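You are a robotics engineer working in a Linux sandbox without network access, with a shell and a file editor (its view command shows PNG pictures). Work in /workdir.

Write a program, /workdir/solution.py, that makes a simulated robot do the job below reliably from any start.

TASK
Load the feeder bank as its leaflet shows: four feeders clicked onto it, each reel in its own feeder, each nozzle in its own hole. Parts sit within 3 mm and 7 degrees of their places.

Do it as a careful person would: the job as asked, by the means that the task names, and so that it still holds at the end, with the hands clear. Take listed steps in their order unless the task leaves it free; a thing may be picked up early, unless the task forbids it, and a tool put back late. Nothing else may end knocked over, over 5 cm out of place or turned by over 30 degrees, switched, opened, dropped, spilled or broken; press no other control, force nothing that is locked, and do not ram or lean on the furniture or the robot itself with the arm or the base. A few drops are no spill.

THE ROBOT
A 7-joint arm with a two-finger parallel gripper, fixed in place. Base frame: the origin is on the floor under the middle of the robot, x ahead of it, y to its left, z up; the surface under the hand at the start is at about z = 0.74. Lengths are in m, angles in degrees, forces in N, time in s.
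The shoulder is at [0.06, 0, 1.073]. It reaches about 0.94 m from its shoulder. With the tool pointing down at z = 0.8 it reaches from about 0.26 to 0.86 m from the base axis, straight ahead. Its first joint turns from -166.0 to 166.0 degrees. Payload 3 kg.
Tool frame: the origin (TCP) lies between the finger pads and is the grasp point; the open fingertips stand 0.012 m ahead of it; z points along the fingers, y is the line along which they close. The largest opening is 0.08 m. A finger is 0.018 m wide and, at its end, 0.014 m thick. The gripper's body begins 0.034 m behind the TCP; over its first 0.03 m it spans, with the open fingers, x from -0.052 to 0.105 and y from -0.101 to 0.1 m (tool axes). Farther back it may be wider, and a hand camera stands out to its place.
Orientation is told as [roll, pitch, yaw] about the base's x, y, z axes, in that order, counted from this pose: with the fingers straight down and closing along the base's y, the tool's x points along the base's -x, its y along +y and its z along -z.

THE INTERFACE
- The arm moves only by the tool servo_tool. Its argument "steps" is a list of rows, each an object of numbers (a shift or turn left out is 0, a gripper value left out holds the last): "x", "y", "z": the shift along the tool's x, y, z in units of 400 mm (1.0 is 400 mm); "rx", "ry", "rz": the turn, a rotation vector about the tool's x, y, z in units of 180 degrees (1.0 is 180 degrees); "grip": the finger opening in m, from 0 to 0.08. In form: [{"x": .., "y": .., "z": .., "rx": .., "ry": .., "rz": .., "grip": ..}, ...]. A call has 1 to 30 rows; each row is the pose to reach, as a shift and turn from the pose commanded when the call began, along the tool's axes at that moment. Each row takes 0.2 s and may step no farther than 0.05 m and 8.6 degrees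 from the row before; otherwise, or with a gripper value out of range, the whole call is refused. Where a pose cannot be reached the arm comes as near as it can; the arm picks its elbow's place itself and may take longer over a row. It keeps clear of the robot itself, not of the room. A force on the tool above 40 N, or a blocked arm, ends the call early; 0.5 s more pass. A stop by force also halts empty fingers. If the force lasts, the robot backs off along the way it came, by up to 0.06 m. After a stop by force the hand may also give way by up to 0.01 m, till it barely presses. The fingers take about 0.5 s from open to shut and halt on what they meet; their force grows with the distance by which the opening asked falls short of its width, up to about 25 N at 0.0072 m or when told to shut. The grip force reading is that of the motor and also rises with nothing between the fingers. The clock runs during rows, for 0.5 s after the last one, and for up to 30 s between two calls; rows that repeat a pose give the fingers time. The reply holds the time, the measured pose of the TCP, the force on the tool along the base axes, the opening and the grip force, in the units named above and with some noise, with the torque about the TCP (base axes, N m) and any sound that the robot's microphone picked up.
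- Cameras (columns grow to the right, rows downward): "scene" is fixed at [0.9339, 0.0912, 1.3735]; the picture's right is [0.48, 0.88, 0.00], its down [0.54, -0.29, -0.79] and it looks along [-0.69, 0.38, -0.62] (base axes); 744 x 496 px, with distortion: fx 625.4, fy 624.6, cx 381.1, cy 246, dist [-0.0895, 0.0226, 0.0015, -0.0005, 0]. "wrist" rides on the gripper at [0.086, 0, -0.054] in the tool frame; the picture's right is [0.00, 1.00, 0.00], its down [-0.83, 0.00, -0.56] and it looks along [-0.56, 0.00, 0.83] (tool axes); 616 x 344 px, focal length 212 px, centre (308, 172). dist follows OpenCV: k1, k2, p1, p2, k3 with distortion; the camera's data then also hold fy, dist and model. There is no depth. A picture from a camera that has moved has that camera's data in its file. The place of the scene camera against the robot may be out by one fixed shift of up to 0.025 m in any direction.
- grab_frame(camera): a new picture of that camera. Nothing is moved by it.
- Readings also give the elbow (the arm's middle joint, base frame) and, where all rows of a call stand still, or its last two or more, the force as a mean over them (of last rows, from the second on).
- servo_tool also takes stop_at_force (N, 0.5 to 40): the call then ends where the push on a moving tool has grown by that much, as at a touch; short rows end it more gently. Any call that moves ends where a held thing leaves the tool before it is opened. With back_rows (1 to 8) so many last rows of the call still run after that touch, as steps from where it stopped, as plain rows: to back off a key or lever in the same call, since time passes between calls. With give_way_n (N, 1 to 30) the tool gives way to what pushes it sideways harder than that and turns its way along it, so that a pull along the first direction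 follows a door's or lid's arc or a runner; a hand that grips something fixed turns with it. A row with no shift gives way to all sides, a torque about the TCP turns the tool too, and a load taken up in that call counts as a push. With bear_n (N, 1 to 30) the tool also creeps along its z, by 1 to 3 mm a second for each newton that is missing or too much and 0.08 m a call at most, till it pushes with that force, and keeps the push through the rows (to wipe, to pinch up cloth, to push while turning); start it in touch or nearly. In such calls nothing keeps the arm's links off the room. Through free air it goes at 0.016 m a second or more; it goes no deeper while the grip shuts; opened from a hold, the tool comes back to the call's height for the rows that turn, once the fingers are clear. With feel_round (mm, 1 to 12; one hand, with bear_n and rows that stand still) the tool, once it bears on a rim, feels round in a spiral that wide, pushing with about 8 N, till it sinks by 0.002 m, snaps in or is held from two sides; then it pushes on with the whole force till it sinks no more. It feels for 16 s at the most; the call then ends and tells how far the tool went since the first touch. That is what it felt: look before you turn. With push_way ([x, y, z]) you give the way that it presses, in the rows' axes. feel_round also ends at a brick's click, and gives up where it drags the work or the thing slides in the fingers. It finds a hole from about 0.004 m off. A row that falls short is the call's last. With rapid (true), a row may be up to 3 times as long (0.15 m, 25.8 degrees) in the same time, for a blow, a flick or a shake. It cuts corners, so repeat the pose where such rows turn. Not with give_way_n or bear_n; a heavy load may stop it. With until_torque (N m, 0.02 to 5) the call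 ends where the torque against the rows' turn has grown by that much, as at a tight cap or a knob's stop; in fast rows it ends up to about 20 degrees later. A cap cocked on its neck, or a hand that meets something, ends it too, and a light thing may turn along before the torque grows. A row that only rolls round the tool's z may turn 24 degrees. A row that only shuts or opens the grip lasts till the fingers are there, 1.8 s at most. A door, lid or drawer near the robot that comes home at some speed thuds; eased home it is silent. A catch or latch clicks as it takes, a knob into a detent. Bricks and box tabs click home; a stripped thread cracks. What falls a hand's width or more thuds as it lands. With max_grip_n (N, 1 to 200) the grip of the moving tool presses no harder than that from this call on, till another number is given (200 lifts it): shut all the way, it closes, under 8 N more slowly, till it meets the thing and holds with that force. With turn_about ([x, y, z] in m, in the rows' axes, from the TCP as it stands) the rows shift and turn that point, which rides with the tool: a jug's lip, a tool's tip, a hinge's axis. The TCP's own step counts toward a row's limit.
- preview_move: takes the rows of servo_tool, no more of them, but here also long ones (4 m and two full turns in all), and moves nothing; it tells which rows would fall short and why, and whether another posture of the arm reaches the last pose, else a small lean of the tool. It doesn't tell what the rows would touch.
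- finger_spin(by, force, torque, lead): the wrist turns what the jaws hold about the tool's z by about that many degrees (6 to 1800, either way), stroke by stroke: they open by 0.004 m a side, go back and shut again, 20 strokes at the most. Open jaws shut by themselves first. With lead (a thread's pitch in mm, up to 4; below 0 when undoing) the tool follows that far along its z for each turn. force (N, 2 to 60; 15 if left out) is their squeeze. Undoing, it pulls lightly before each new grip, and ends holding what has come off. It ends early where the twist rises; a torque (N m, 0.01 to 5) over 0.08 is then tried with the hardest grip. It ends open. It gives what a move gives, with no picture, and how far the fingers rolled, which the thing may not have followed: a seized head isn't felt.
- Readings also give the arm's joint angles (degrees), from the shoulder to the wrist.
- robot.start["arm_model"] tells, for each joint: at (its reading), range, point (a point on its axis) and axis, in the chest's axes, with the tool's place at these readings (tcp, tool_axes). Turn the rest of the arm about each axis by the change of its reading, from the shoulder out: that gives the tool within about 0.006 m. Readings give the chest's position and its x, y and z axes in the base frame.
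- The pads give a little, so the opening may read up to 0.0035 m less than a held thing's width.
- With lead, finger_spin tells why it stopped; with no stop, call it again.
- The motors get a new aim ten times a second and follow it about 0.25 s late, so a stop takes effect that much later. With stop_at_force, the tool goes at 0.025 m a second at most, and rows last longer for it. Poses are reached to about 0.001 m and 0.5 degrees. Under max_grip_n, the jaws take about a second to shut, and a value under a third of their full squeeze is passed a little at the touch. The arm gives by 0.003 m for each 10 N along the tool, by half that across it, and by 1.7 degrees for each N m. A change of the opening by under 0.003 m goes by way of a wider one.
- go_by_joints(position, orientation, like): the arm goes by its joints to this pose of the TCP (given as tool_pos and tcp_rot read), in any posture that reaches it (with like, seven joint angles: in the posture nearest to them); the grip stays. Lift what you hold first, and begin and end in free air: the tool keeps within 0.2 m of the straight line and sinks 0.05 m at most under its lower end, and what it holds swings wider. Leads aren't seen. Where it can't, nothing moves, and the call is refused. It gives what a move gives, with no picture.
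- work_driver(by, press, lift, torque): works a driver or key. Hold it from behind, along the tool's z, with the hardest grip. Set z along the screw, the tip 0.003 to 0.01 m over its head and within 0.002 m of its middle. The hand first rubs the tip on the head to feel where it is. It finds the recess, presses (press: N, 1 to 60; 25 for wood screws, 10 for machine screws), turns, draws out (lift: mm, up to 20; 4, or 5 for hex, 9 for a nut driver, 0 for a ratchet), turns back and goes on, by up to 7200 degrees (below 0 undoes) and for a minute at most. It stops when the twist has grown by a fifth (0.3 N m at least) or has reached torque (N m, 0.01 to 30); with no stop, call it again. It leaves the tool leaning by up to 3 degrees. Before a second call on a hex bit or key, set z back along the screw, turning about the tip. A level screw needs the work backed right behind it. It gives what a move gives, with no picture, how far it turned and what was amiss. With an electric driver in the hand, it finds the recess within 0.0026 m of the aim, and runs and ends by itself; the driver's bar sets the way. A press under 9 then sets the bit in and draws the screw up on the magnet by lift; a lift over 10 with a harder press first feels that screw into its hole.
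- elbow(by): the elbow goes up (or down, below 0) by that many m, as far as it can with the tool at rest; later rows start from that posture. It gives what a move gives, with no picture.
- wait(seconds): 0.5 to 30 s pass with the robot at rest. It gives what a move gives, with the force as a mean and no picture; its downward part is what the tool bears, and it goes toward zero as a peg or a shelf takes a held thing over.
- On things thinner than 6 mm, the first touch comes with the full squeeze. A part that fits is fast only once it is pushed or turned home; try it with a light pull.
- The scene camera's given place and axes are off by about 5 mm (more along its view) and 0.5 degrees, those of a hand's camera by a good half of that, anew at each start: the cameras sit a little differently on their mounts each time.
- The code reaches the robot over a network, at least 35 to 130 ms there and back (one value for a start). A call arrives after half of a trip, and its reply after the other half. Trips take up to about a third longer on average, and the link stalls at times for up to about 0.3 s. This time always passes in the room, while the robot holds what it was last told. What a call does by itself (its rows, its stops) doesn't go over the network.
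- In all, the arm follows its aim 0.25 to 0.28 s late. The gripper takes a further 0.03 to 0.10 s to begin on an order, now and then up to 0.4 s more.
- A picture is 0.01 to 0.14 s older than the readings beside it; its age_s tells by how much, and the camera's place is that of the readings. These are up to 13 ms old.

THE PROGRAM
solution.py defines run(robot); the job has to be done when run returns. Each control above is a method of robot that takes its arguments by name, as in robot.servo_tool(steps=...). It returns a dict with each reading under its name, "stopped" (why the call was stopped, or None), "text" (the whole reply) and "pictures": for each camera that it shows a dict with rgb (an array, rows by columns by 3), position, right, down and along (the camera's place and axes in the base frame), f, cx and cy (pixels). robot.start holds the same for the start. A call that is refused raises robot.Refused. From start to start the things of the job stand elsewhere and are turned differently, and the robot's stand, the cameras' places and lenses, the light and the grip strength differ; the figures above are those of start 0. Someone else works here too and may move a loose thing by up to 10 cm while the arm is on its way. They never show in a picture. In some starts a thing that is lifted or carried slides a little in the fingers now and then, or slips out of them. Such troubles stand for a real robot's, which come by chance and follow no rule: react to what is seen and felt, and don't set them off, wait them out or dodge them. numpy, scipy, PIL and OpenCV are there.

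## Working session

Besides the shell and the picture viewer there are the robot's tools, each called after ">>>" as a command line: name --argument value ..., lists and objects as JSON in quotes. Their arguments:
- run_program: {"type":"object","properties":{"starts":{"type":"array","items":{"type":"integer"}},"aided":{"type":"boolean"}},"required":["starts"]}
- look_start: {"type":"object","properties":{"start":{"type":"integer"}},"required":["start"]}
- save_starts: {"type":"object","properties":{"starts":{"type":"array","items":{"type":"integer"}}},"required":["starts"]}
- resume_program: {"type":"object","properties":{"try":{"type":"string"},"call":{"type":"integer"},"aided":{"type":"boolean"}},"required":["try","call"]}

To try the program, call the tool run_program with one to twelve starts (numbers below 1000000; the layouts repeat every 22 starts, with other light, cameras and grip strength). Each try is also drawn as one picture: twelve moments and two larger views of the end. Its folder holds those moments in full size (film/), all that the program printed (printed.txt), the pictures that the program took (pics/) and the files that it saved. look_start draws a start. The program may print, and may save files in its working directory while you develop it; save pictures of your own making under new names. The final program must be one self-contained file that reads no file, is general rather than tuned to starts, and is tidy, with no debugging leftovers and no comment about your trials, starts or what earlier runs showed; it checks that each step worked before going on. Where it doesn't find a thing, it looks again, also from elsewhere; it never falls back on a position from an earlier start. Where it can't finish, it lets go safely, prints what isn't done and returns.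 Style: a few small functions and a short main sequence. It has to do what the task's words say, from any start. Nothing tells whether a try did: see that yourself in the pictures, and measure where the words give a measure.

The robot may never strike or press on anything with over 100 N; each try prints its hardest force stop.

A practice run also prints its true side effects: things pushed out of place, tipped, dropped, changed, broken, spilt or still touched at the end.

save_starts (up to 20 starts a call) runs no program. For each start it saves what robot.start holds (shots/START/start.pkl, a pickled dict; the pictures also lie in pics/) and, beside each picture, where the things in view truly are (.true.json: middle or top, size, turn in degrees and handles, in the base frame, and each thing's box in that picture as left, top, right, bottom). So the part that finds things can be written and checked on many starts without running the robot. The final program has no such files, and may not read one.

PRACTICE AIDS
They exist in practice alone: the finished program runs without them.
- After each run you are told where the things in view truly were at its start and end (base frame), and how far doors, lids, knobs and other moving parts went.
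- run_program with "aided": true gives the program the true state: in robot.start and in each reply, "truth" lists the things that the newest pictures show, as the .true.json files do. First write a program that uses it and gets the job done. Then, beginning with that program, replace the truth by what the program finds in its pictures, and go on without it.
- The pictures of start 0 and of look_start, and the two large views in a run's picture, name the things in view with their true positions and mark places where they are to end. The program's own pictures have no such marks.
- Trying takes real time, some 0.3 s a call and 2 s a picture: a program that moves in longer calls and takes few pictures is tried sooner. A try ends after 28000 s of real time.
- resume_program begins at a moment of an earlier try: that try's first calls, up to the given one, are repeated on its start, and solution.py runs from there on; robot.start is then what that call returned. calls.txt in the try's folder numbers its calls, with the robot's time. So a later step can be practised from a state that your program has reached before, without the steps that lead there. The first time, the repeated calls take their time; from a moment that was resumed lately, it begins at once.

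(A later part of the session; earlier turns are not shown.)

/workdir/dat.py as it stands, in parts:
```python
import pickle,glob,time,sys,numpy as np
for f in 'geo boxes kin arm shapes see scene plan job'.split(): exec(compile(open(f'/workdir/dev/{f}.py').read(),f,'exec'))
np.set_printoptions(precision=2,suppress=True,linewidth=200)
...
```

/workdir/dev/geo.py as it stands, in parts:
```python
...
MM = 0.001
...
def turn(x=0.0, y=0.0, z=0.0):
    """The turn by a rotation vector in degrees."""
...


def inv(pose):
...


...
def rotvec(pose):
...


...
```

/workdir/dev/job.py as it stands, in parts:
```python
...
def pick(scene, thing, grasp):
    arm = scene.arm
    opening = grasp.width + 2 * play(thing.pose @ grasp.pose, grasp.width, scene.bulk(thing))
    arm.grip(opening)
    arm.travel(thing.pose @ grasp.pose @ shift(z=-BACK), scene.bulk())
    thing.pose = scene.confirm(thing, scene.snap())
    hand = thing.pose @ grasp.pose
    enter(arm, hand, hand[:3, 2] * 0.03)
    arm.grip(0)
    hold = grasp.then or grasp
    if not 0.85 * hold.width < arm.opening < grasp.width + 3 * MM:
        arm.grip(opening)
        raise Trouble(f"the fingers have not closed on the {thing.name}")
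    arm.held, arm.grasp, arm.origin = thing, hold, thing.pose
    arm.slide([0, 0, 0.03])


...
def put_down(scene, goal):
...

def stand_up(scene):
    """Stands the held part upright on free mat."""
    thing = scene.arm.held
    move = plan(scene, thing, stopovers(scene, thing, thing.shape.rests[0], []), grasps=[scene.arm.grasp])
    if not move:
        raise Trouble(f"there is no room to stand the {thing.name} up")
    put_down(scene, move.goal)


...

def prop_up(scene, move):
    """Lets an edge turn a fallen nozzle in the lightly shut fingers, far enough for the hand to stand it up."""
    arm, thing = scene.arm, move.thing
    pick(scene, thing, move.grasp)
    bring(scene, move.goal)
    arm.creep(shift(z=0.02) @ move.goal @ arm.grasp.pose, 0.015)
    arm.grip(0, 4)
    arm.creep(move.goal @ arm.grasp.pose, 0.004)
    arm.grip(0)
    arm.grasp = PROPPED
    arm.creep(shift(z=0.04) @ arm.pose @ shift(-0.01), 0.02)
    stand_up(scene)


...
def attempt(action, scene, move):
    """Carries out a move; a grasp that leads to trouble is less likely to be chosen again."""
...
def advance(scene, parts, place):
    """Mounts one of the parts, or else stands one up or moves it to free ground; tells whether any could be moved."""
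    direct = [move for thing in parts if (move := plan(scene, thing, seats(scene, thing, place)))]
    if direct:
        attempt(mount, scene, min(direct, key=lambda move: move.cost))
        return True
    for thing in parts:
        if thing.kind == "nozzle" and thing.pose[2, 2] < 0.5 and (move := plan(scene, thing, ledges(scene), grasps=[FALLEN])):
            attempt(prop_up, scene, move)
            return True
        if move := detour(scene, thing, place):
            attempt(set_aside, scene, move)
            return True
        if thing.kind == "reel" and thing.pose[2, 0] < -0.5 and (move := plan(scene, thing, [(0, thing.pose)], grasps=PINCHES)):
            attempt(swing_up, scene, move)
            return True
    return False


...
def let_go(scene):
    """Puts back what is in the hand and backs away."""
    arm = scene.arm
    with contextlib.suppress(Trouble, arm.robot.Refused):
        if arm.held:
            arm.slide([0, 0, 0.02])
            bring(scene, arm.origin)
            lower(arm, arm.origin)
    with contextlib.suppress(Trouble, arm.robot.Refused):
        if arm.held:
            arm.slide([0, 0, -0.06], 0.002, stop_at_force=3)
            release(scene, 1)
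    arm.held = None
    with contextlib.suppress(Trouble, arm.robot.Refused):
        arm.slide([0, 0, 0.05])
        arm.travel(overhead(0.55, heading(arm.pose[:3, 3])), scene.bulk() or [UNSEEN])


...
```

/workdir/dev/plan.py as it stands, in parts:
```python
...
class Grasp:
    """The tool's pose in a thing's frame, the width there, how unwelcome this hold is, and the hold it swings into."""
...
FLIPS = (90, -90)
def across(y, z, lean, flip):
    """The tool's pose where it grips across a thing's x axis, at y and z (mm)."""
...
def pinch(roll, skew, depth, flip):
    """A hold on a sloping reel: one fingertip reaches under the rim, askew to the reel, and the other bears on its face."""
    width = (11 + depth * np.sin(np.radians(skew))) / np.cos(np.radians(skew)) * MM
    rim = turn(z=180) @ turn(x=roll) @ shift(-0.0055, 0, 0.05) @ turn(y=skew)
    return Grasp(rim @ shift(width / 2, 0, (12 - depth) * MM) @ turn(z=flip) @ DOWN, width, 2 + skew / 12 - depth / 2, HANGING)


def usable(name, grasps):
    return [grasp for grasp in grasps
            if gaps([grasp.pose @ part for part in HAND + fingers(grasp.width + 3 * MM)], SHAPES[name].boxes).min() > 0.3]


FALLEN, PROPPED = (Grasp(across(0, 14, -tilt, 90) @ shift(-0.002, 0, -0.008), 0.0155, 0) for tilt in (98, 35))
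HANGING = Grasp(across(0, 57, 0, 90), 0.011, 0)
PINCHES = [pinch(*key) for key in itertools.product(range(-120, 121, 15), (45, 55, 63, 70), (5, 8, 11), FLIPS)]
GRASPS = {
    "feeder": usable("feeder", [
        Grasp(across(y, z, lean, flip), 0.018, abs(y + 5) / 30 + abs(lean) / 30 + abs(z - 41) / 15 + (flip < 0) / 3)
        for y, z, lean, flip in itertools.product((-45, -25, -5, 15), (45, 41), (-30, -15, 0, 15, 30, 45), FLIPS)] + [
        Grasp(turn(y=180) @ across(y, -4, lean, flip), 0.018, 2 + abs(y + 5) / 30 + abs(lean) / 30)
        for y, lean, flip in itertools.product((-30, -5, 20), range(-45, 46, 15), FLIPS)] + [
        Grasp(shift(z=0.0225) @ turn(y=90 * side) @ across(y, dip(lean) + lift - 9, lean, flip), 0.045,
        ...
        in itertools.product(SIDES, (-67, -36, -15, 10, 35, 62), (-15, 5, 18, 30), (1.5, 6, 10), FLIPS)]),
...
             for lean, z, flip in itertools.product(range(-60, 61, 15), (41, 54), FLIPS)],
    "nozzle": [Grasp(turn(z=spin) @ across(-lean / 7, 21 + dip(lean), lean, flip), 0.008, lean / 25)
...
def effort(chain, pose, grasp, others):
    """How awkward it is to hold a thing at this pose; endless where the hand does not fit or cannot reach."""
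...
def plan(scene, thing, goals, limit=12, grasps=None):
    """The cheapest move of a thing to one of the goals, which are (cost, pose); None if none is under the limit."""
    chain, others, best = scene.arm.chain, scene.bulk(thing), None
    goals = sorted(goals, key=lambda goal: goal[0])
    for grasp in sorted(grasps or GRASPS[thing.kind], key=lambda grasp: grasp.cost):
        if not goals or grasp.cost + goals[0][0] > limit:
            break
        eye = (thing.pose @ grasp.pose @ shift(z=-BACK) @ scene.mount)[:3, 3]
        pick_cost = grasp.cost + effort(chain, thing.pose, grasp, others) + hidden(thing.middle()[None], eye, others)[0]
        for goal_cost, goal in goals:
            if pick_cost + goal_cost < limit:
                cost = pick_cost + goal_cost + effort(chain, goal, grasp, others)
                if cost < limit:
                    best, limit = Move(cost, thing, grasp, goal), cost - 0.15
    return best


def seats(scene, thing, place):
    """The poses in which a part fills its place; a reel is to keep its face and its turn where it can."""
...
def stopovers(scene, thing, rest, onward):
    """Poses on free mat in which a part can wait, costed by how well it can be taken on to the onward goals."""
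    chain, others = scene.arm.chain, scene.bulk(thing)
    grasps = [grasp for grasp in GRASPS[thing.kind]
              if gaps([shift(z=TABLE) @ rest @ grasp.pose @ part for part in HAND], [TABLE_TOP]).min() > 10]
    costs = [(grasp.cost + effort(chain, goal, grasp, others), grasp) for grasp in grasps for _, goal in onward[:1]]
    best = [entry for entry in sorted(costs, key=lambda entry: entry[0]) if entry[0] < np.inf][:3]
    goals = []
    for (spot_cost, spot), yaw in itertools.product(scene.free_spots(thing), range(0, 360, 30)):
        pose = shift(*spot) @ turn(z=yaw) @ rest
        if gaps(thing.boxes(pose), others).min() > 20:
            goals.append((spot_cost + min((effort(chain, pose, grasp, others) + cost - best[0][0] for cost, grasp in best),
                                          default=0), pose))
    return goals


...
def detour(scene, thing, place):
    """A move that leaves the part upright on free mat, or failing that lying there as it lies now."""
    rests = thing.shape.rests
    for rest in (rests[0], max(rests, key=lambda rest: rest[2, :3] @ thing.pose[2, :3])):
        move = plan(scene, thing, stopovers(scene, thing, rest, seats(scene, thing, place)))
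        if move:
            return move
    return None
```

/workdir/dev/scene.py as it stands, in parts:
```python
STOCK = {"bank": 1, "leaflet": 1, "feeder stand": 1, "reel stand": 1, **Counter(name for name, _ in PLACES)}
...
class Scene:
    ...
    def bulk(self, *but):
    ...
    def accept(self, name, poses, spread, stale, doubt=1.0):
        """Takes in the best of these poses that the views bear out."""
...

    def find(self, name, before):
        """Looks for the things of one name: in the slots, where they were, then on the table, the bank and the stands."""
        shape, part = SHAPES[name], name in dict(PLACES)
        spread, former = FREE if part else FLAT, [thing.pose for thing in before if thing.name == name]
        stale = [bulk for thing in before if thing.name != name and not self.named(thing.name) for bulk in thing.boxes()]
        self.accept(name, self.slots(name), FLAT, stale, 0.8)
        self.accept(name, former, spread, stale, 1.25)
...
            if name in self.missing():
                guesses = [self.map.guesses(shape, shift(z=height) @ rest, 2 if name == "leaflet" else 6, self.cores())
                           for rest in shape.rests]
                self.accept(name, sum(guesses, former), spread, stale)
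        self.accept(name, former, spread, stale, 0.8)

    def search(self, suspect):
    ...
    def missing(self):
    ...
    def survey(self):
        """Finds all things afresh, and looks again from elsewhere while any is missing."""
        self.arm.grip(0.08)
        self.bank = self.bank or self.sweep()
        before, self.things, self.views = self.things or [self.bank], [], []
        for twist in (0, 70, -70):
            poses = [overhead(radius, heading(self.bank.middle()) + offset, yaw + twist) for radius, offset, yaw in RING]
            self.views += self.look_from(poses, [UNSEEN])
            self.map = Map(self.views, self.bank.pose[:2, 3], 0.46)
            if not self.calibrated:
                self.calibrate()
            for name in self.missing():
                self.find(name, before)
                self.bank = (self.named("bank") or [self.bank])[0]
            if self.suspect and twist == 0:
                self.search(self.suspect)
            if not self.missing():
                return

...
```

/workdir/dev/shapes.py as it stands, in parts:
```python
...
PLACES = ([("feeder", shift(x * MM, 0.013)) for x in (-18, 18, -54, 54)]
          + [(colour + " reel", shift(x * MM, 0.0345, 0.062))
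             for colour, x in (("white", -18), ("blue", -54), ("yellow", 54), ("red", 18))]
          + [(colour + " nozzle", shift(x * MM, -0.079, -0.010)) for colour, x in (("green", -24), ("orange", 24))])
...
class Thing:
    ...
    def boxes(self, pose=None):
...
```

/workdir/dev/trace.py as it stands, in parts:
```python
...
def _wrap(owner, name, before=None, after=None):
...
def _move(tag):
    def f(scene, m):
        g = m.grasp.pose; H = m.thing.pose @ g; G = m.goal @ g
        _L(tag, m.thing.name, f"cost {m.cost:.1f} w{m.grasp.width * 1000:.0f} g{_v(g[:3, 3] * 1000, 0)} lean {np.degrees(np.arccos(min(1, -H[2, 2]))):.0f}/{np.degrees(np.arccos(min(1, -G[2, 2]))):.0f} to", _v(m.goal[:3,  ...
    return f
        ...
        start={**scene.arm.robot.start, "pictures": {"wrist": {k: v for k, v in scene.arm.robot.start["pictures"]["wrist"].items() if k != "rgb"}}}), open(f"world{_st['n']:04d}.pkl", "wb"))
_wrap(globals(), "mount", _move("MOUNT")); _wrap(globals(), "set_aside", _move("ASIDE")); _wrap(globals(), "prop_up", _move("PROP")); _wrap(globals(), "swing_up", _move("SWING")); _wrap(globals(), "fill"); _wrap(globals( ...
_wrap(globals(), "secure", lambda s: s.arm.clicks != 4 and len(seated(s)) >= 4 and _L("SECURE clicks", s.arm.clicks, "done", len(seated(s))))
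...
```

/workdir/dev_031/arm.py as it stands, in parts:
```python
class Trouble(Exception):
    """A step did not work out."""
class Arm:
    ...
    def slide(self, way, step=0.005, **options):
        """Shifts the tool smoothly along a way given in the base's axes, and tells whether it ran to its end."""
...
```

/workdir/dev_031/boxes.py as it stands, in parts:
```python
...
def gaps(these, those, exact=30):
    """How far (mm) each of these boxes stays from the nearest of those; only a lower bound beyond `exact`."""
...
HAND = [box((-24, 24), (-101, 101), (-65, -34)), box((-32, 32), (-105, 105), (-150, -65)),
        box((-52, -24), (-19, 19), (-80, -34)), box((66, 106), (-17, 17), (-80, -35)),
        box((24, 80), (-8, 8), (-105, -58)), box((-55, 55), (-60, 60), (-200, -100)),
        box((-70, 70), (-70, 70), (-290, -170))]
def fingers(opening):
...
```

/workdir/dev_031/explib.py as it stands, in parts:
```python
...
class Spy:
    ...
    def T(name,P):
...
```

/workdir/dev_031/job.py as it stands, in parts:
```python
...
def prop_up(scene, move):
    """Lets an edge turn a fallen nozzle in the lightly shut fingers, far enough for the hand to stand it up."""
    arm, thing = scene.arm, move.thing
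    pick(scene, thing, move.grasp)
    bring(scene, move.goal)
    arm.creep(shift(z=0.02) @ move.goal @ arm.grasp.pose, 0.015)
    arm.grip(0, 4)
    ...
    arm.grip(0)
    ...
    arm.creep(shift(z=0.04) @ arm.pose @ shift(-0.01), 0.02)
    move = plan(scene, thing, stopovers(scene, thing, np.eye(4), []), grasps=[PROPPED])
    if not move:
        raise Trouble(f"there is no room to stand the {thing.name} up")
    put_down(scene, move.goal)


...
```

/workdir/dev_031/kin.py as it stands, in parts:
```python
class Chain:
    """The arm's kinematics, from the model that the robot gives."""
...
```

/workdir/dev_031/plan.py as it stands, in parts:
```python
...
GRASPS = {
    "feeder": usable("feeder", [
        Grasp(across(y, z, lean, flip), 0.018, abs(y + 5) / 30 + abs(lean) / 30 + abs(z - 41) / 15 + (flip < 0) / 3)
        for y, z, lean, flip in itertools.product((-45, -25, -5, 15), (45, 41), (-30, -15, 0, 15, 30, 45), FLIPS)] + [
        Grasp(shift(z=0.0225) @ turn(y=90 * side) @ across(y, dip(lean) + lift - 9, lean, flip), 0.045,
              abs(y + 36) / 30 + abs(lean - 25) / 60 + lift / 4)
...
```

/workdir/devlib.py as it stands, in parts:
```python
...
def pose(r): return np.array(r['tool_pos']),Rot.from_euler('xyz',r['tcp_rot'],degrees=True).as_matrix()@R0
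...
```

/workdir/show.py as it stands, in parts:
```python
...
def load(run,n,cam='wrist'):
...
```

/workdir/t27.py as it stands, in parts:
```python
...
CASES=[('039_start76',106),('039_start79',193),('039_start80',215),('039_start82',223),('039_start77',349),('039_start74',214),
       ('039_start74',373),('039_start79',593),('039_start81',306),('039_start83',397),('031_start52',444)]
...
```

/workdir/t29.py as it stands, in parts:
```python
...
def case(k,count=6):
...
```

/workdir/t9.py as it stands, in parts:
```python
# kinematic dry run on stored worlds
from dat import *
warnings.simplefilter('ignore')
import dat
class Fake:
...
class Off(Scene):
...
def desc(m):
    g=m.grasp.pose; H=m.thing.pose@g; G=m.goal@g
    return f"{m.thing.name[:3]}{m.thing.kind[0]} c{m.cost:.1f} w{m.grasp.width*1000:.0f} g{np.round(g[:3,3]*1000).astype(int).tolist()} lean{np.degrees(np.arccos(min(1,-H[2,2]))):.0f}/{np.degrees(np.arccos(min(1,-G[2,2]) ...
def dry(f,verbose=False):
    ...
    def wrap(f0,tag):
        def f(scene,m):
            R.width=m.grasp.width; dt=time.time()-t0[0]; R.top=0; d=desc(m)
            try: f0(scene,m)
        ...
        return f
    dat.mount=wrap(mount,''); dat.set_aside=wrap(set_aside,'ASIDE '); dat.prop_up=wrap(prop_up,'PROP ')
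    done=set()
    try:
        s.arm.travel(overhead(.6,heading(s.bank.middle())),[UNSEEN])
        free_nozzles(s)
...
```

```bash
cd /workdir && sed -i 's/range(-120, 121, 15), (45, 55, 63, 70)/range(0, 360, 15), (45, 55, 63, 70)/' dev/plan.py && cat > t41.py <<'EOF'
from t9 import *
from t29 import case,CASES
import t9
TR=pickle.load(open('v/TR.pkl','rb'))
for k in map(int,sys.argv[1:]):
    name,views,things,tr=case(k,1); w=pickle.load(open(f'runs/{CASES[k][0]}/world{CASES[k][1]:04d}.pkl','rb'))
    P=TR[k] if k in TR else pickle.load(open(f'v/pose{k}.pkl','rb'))
    w['things']=[(t.name,t.pose) for t in things]+[(name,P)]; pickle.dump(w,open(f'v/c{k:02d}.pkl','wb'))
    for st,c in STOCK.items():
        if sum(n==st for n,_ in w['things'])<c: print('missing',st)
    dry(f'v/c{k:02d}.pkl')
EOF
sed -i "s/dat.prop_up=wrap(prop_up,'PROP ')/dat.prop_up=wrap(prop_up,'PROP '); dat.swing_up=wrap(swing_up,'SWING ')/; s/R.width=m.grasp.width;/R.width=(m.grasp.then or m.grasp).width;/" t9.py; sed -i "s/s.arm.travel(overhead(.6/s.suspect=None; s.arm.travel(overhead(.6/" t9.py
python3 t41.py 0 1 2 3 4 > v/o1 2>&1 & python3 t41.py 5 6 7 8 10 > v/o2 2>&1; wait; cat v/o1 v/o2
```

```text
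missing feeder
00
    1s 93 calls
    TROUBLE no feeder can be taken to its place
01
    14s 364 calls
    ASIDE feef c7.8 w45 g[-8,-36,22] lean53/60 5s h0.98
    feef c3.7 w18 g[0,-45,45] lean60/30 1s h0.96
    feef c3.4 w18 g[0,15,41] lean15/15 1s h0.90
    gren c4.6 w8 g[5,-3,37] lean40/40 2s h0.91
    oran c2.8 w8 g[3,-5,37] lean41/40 1s h0.90
    press 3.8 3.8 3.8 3.8
02
    4s 237 calls
    press 3.8 3.8 3.8 3.8
missing reel stand
03
    5s 34 calls
    TROUBLE no feeder can be taken to its place
missing feeder
04
    5s 85 calls
    ASIDE feef c7.6 w18 g[0,-30,4] lean51/75 4s h0.95
    TROUBLE no feeder can be taken to its place
missing reel stand
05
    10s 290 calls
    ASIDE feef c3.3 w45 g[-8,-36,22] lean18/72 5s h0.99
    feef c2.5 w18 g[0,-45,41] lean90/0 1s h0.96
    press 3.8 3.8 3.8 3.8
06
    14s 285 calls
    ASIDE yelr c2.3 w11 g[0,0,41] lean0/0 7s h1.00
    SWING whir c4.1 w40 g[-7,17,29] lean12/12 4s h0.94
    press 3.8 3.8 3.8 3.8
07
    7s 221 calls
    SWING blur c2.2 w35 g[-5,0,36] lean30/30 3s h0.97
    gren c5.6 w8 g[5,-3,37] lean40/40 2s h0.91
    oran c2.8 w8 g[3,-5,37] lean41/40 1s h0.90
    press 3.8 3.8 3.8 3.8
missing yellow reel
08
    1s 71 calls
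    TROUBLE no yellow reel can be taken to its place
10
    5s 139 calls
    SWING redr c5.2 w26 g[-8,22,37] lean16/16 4s h1.02
    press 3.8 3.8 3.8 3.8
```

```bash
cd /workdir && cat > t42.py <<'EOF'
from t9 import *
dry('v/c03.pkl',True)
w=pickle.load(open('v/c03.pkl','rb')); T=[Thing(*t) for t in w['things']]; B=inv(T[0].pose if T[0].name=='bank' else T[1].pose)
for t in T:
    if t.kind in('feeder','stand','bank'): P=B@t.pose; print(t.name,P[:3,3]*1000,rotvec(P))
t=T[-1]; ch=Chain(w['start']); others=[b for x in T[:-1] for b in x.boxes()]
for g in GRASPS['feeder']:
    if g.width<.02 and g.pose[2,2]<-.9: H=t.pose@g.pose; print(np.round(g.pose[:3,3]*1000),round(gaps([H@p for p in fingers(g.width)],others).min(),1),round(gaps([H@p for p in HAND],others).min(),1),effort(ch,t.pose,g,others),end=' | ')
EOF
python3 t42.py | cut -c1-1500
```

```text
03
    4s 34 calls
    feef c0.7 w18 g[0,-5,45] lean2/0 1s h0.90
    TROUBLE no feeder can be taken to its place
bank [ 0. -0.  0.] [0. 0. 0.]
feeder stand [215.46  -4.95  -8.94] [-0.16  0.02 -5.61]
feeder [-17.62  12.5    0.16] [ 0.    0.   -0.14]
feeder [17.04 13.1   0.04] [-0.02 -0.    0.79]
feeder [-157.19   27.61   -9.55] [-1.64 -0.27 -1.77]
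feeder [-90.77  21.02 -14.98] [-1.44 12.94  0.35]
[  0. -45.  45.] 10.2 -11.5 inf | [  0. -45.  45.] 10.2 -11.5 inf | [  0. -45.  45.] 11.9 -5.6 inf | [  0. -45.  45.] 11.9 -5.6 inf | [  0. -45.  45.] 10.4 -12.0 inf | [  0. -45.  45.] 10.4 -12.0 inf | [  0. -45.  41.] 6.3 -15.4 inf | [  0. -45.  41.] 6.3 -15.4 inf | [  0. -45.  41.] 8.0 -9.5 inf | [  0. -45.  41.] 8.0 -9.5 inf | [  0. -45.  41.] 6.5 -15.9 inf | [  0. -45.  41.] 6.5 -15.9 inf | [  0. -25.  45.] 9.7 -12.0 inf | [  0. -25.  45.] 9.7 -12.0 inf | [  0. -25.  45.] 11.4 -5.6 inf | [  0. -25.  45.] 11.4 -5.6 inf | [  0. -25.  45.] 9.9 -12.5 inf | [  0. -25.  45.] 9.9 -12.5 inf | [  0. -25.  41.] 5.8 -15.9 inf | [  0. -25.  41.] 5.8 -15.9 inf | [  0. -25.  41.] 7.5 -8.5 inf | [  0. -25.  41.] 7.5 -8.5 inf | [  0. -25.  41.] 6.0 -16.4 inf | [  0. -25.  41.] 6.0 -16.4 inf | [ 0. -5. 45.] 9.2 -12.5 inf | [ 0. -5. 45.] 9.2 -12.5 inf | [ 0. -5. 45.] 11.0 -5.1 inf | [ 0. -5. 45.] 11.0 -5.1 inf | [ 0. -5. 45.] 9.5 -11.0 inf | [ 0. -5. 45.] 9.5 -11.0 inf | [ 0. -5. 41.] 5.3 -16.4 inf | [ 0. -5. 41.] 5.3 -16.4 inf | [ 0. -5. 41.] 7.1 -9.0 inf | [ 0. -5. 41.] 7.1 -9.0 inf | [ 0. -5. 41.] 5.6 -14.9 inf | [ 0. -5. 41.] 5.6 -14.9 inf | [ 0. 15. 45.] 8.7 -13.0 inf | [ 0. 15. 45.] 8.7 -13.0 inf | [ 0. 15. 45.] 10.5 -5.5 inf | [ 0. 15. 45.] 10.5 -5.5 inf | [ 0. 15. 45.] 9.0 -11.4 inf | [ 0. 15. 45.] 9.0 -11.4 inf | [ 0. 15. 41.] 4.8 -16.9 inf | [ 0. 15. 41.] 4.8 -16.9 inf | [ 0. 15. 41.] 6.6 -9.5 inf | [ 0. 15. 41.] 6.6 -9.5 inf | [ 0. 15. 41.] 5.1 -15.3 inf | [ 0. 15. 41.] 5.1 -15.
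```

```bash
cd /workdir && cat > sub.py <<'EOF'
def sub(f,pairs):
    s=open(f).read()
    for a,b in pairs:
        assert s.count(a)==1,(f,a,s.count(a))
        s=s.replace(a,b)
    open(f,'w').write(s)
EOF
python3 - <<'EOF'
from sub import sub
s=open('dev/job.py').read(); a=s.index('def stand_up'); b=s.index('def prop_up'); open('dev/job.py','w').write(s[:a]+s[b:])
sub('dev/job.py',[('    stand_up(scene)\n','''    move = plan(scene, thing, stopovers(scene, thing, np.eye(4), []), grasps=[PROPPED])
    if not move:
        raise Trouble(f"there is no room to stand the {thing.name} up")
    put_down(scene, move.goal)
'''),
('''        if thing.kind == "reel" and thing.pose[2, 0] < -0.5 and (move := plan(scene, thing, [(0, thing.pose)], grasps=PINCHES)):
            attempt(swing_up, scene, move)
            return True
''',''),
('''    arm.slide([0, 0, 0.03])
''','''    arm.slide([0, 0, 0.09 if hold is HANGING else 0.03])
'''),
('''        if arm.held:
            arm.slide([0, 0, 0.02])
''','''        if arm.held and effort(arm.chain, arm.origin, arm.grasp, scene.bulk(arm.held)) < np.inf:
            arm.slide([0, 0, 0.02])
'''),
])
sub('dev/plan.py',[("2 + skew / 12","4 + skew / 12"),
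('''def usable(name''','''def askew(grasps):
    """These holds, and each with the hand tipped to either side, for a thing that rights itself as the fingers shut."""
    return grasps + [Grasp(grasp.pose @ turn(x=angle), grasp.width + 7 * MM, grasp.cost + 3, grasp)
                     for grasp in grasps for angle in (-14, 14)]


def usable(name'''),
('''usable("feeder", [
        Grasp(across(y, z''','''usable("feeder", askew([
        Grasp(across(y, z'''),
("(-30, -5, 20), range(-45, 46, 15), FLIPS)] + [","(-30, -5, 20), range(-45, 46, 15), FLIPS)]) + ["),
('''    "reel": [Grasp(turn(x=lean) @ across(0, z, 0, flip), 0.011, abs(lean) / 30 + (z - 41) / 4)
             for lean, z, flip in itertools.product(range(-60, 61, 15), (41, 54), FLIPS)],''','''    "reel": askew([Grasp(turn(x=lean) @ across(0, z, 0, flip), 0.011, abs(lean) / 30 + (z - 41) / 4)
                   for lean, z, flip in itertools.product(range(-60, 61, 15), (41, 54), FLIPS)]),'''),
("goal_cost + effort(chain, goal, grasp, others)","goal_cost + effort(chain, goal, grasp.then or grasp, others)"),
('''    grasps = [grasp for grasp in GRASPS[thing.kind]
              if gaps(''','''    grasps = [grasp for grasp in GRASPS[thing.kind] if not grasp.then
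              and gaps('''),
('''    rests = thing.shape.rests
''','''    rests, grasps = thing.shape.rests, GRASPS[thing.kind] + (PINCHES if thing.kind == "reel" else [])
'''),
("seats(scene, thing, place)))\n        if move","seats(scene, thing, place)), grasps=grasps)\n        if move"),
])
sub('dev/trace.py',[(' _wrap(globals(), "swing_up", _move("SWING"));',''),('G = m.goal @ g\n','G = m.goal @ (m.grasp.then or m.grasp).pose\n')])
sub('t9.py',[("; dat.swing_up=wrap(swing_up,'SWING ')",""),("G=m.goal@g\n","G=m.goal@(m.grasp.then or m.grasp).pose\n")])
EOF
python3 t41.py 1 2 3 5 > v/o1 2>&1 & python3 t41.py 6 7 10 > v/o2 2>&1; wait; cat v/o1 v/o2 | grep -v press; (python3 t9.py 0 > v/o1 2>&1 & python3 t9.py 1 > v/o2 2>&1; wait; cat v/o1 v/o2 | grep -v 'press [0-9. ]*$' | tr '\n' ' ' | sed 's/ \+/ /g; s/ \([0-9][0-9] [0-9]*s [0-9]* calls\)/\n\1/g' | cut -c1-260)
```

```text
01
    14s 364 calls
    ASIDE feef c7.8 w45 g[-8,-36,22] lean53/60 5s h0.98
    feef c3.7 w18 g[0,-45,45] lean60/30 1s h0.96
    feef c3.4 w18 g[0,15,41] lean15/15 1s h0.90
    gren c4.6 w8 g[5,-3,37] lean40/40 2s h0.91
    oran c2.8 w8 g[3,-5,37] lean41/40 1s h0.90
02
    4s 237 calls
missing reel stand
03
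    5s 34 calls
    TROUBLE no feeder can be taken to its place
missing reel stand
05
    10s 290 calls
    ASIDE feef c3.3 w45 g[-8,-36,22] lean18/72 6s h0.99
    feef c2.5 w18 g[0,-45,41] lean90/0 1s h0.96
06
    14s 282 calls
    ASIDE yelr c2.3 w11 g[0,0,41] lean0/0 7s h1.00
    ASIDE whir c7.3 w46 g[-6,15,26] lean12/0 3s h0.94
07
    7s 221 calls
    ASIDE blur c5.7 w35 g[-5,0,36] lean30/0 3s h0.97
    gren c5.6 w8 g[5,-3,37] lean40/40 2s h0.91
    oran c2.8 w8 g[3,-5,37] lean41/40 1s h0.90
10
    6s 137 calls
    ASIDE redr c8.8 w26 g[-8,22,37] lean16/0 4s h1.02
22 8s 365 calls ASIDE oran c2.7 w8 g[0,0,34] lean0/0 4s h0.84 feef c2.7 w18 g[0,-45,41] lean0/0 1s h0.90
24 27s 476 calls ASIDE gren c2.8 w8 g[0,0,34] lean1/0 4s h0.95 ASIDE feef c5.3 w45 g[-8,-36,22] lean30/60 7s h0.95 feef c3.4 w18 g[0,-45,41] lean0/0 2s h0.90 yelr c3.7 w18 g[0,0,41] lean14/0 0s h0.99 gren c6.6 w8 g[0,0,34] lean0/0 1s h0.94 ASIDE oran c4.1 w8 g
29 10s 391 calls ASIDE feef c4.5 w45 g[-12,-36,22] lean18/72 6s h1.02
31 14s 420 calls ASIDE feef c10.0 w45 g[-15,62,22] lean8/5 5s h1.02 ASIDE feef c8.5 w45 g[-8,10,22] lean18/72 4s h0.87
38 10s 386 calls ASIDE feef c3.6 w45 g[-8,-36,22] lean18/72 5s h0.95
42 9s 391 calls ASIDE feef c5.8 w45 g[13,-67,22] lean29/60 4s h1.02
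23 27s 460 calls ASIDE feef c7.1 w45 g[-7,62,22] lean15/15 9s h0.85 ASIDE feef c5.0 w45 g[-8,-36,22] lean18/72 7s h0.93 ASIDE feef c4.3 w45 g[-8,-36,22] lean30/60 4s h0.91 feef c2.9 w18 g[0,15,45] lean15/15 1s h0.90
27 9s 345 calls ASIDE feef c4.9 w45 g[-12,-36,22] lean18/72 5s h0.90 feef c3.1 w18 g[0,15,45] lean15/15 1s h0.90 TROUBLE no orange nozzle can be taken to its place
30 28s 419 calls feef c0.0 w18 g[0,-5,41] lean0/0 6s h0.86 ASIDE feef c4.5 w45 g[-7,-67,22] lean16/15 5s h0.88 ASIDE feef c3.3 w45 g[-8,-36,22] lean18/72 4s h0.90 feef c2.5 w18 g[0,-45,41] lean90/0 1s h0.99
33 11s 374 calls ASIDE feef c4.2 w45 g[-8,-36,22] lean30/60 5s h0.90 feef c3.1 w18 g[0,15,45] lean15/15 1s h0.90
40 20s 475 calls ASIDE gren c2.6 w8 g[0,0,34] lean1/0 4s h0.98 ASIDE feef c6.2 w45 g[-6,62,22] lean5/5 5s h0.91 ASIDE feef c2.5 w45 g[-8,-36,22] lean30/60 4s h0.90
43 13s 381 calls ASIDE feef c3.3 w45 g[-8,-36,22] lean30/60 8s h0.90 feef c4.0 w18 g[0,-45,41] lean15/15 2s h0.90 feef c3.4 w18 g[0,-45,41] lean15/15 1s h0.90 
```

```bash
cd /workdir && sed 's#/workdir/dev/#/workdir/dev_031/#' dat.py > dat31.py && sed 's/from dat import/from dat31 import/; s/^import dat$/import dat31 as dat/; s/(m.grasp.then or m.grasp)/m.grasp/g' t9.py > t9o.py && python3 t9o.py 1 27 | tail -5; python3 t9.py 1 27 | tail -4; cat > t42.py <<'EOF'
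from t9 import *
w=pickle.load(open('v/c03.pkl','rb')); T=[Thing(*t) for t in w['things']]
t=T[-1]; ch=Chain(w['start']); others=[b for x in T[:-1] for b in x.boxes()]
R=[]
for g in GRASPS['feeder']:
    if g.then: H=t.pose@g.pose; R.append((round(gaps([H@p for p in HAND],others).min(),1),round(gaps([H@p for p in fingers(g.width)],others).min(),1),np.round(g.pose[:3,3]*1000).tolist(),round(H[2,2],2),effort(ch,t.pose,g,others)))
for r in sorted(R)[::-1][:6]: print(*r)
print(len(R))
w=pickle.load(open('v/w27.pkl','rb')); T=[Thing(*t) for t in w['things']]
for t in T: print(t.name,t.pose[:3,3]*1000,round(t.pose[2,2],2),end='; ')
EOF
python3 t42.py
```

```text
    blur c0.3 w11 g[0,0,41] lean0/0 0s h1.00
    yelr c0.1 w11 g[0,0,41] lean0/0 0s h0.93
    redr c0.8 w11 g[0,0,41] lean0/0 0s h1.00
    gren c0.8 w8 g[0,0,34] lean1/0 1s h0.91
    TROUBLE no orange nozzle can be taken to its place
    yelr c0.1 w11 g[0,0,41] lean0/0 0s h0.93
    redr c0.8 w11 g[0,0,41] lean0/0 0s h1.00
    gren c0.8 w8 g[0,0,34] lean1/0 1s h0.91
    TROUBLE no orange nozzle can be taken to its place
21.1 -14.7 [-0.0, 20.0, 4.0] 1.0 inf
21.1 -14.7 [-0.0, 20.0, 4.0] 1.0 inf
20.5 -14.9 [-0.0, -5.0, 4.0] 1.0 inf
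20.5 -14.9 [-0.0, -5.0, 4.0] 1.0 inf
19.9 -15.1 [-0.0, -30.0, 4.0] 1.0 inf
19.9 -15.1 [-0.0, -30.0, 4.0] 1.0 inf
194
leaflet [466.72 603.48 740.15] 1.0; bank [460.94 489.11 762.02] 1.0; feeder stand [282.17 475.98 752.99] 1.0; reel stand [647.35 440.08 762.93] 1.0; feeder [333.93 476.3  753.01] 1.0; feeder [299.83 476.21 752.91] 1.0; feeder [265.98 476.19 752.89] 1.0; feeder [214.65 306.25 748.14] 0.04; white reel [599.   473.67 792.85] 1.0; blue reel [666.28 470.46 792.97] 1.0; yellow reel [632.85 472.53 793.  ] 1.0; red reel [700.24 468.6  792.96] 1.0; green nozzle [556.26 304.88 740.06] 1.0; 
```

```bash
cd /workdir && sed -i 's/if g.then: H=/if g.then and g.pose[2,2]<0: H=/; /w27/,$d' t42.py && cat >> t42.py <<'EOF'
print(T[-1].pose[:3,3], [x.name for x in T])
print(plan.__name__)
sc=type('S',(),{})(); sc.arm=type('A',(),{})(); sc.arm.chain=ch; sc.mount=np.eye(4); sc.bulk=lambda *b:others; sc.bank=[x for x in T if x.name=='bank'][0]
for i in (2,3):
    m=plan(sc,t,seats(sc,t,PLACES[i][1]),30); print(m and m.cost)
EOF
python3 t42.py
```

```text
18.8 15.0 [0.0, 15.0, 45.0] -1.0 3.3151869721331764
18.8 15.0 [0.0, 15.0, 45.0] -1.0 0.20905393667963
18.8 15.0 [0.0, -5.0, 45.0] -1.0 3.3457476556271124
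18.8 15.0 [0.0, -5.0, 45.0] -1.0 0.20955326725033052
18.8 15.0 [0.0, -25.0, 45.0] -1.0 3.3818498162161896
18.8 15.0 [0.0, -25.0, 45.0] -1.0 0.2099035513473838
144
[0.37 0.48 0.75] ['bank', 'leaflet', 'feeder stand', 'feeder', 'feeder', 'feeder', 'white reel', 'blue reel', 'yellow reel', 'red reel', 'green nozzle', 'orange nozzle', 'feeder']
plan
3.780520467436015
5.30217771832533
```

```bash
cd /workdir && python3 - <<'EOF'
from sub import sub
sub('dev/scene.py',[
("    def find(self, name, before):","    def find(self, name, before, thorough=True):"),
('''in the slots, where they were, then on the table, the bank and the stands."""''','''in the slots and where they were; if thorough, on all level ground too."""'''),
('''        for height in (0, 0.022, 0.013) if part else (0,):
            if name in self.missing():
''','''        for height in (0, 0.022, 0.013) if part else (0,):
            if thorough and name in self.missing():
'''),
('''        self.accept(name, former, spread, stale, 0.8)
''','''        if thorough:
            self.accept(name, former, spread, stale, 0.8)
'''),
('''            for name in self.missing():
                self.find(name, before)
''','''            for thorough, name in itertools.product((False, True), self.missing()):
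                self.find(name, before, thorough)
'''),
])
EOF
cat > dev/d3.py <<'EOF'
def drops(rng): return {('feeder', int(rng.integers(1, 5))): rng.uniform(0.3, 4), ('reel', int(rng.integers(1, 5))): rng.uniform(0.3, 4)}
EOF
sh build.sh "trace.py d3.py"
```

```text
(no output)
```

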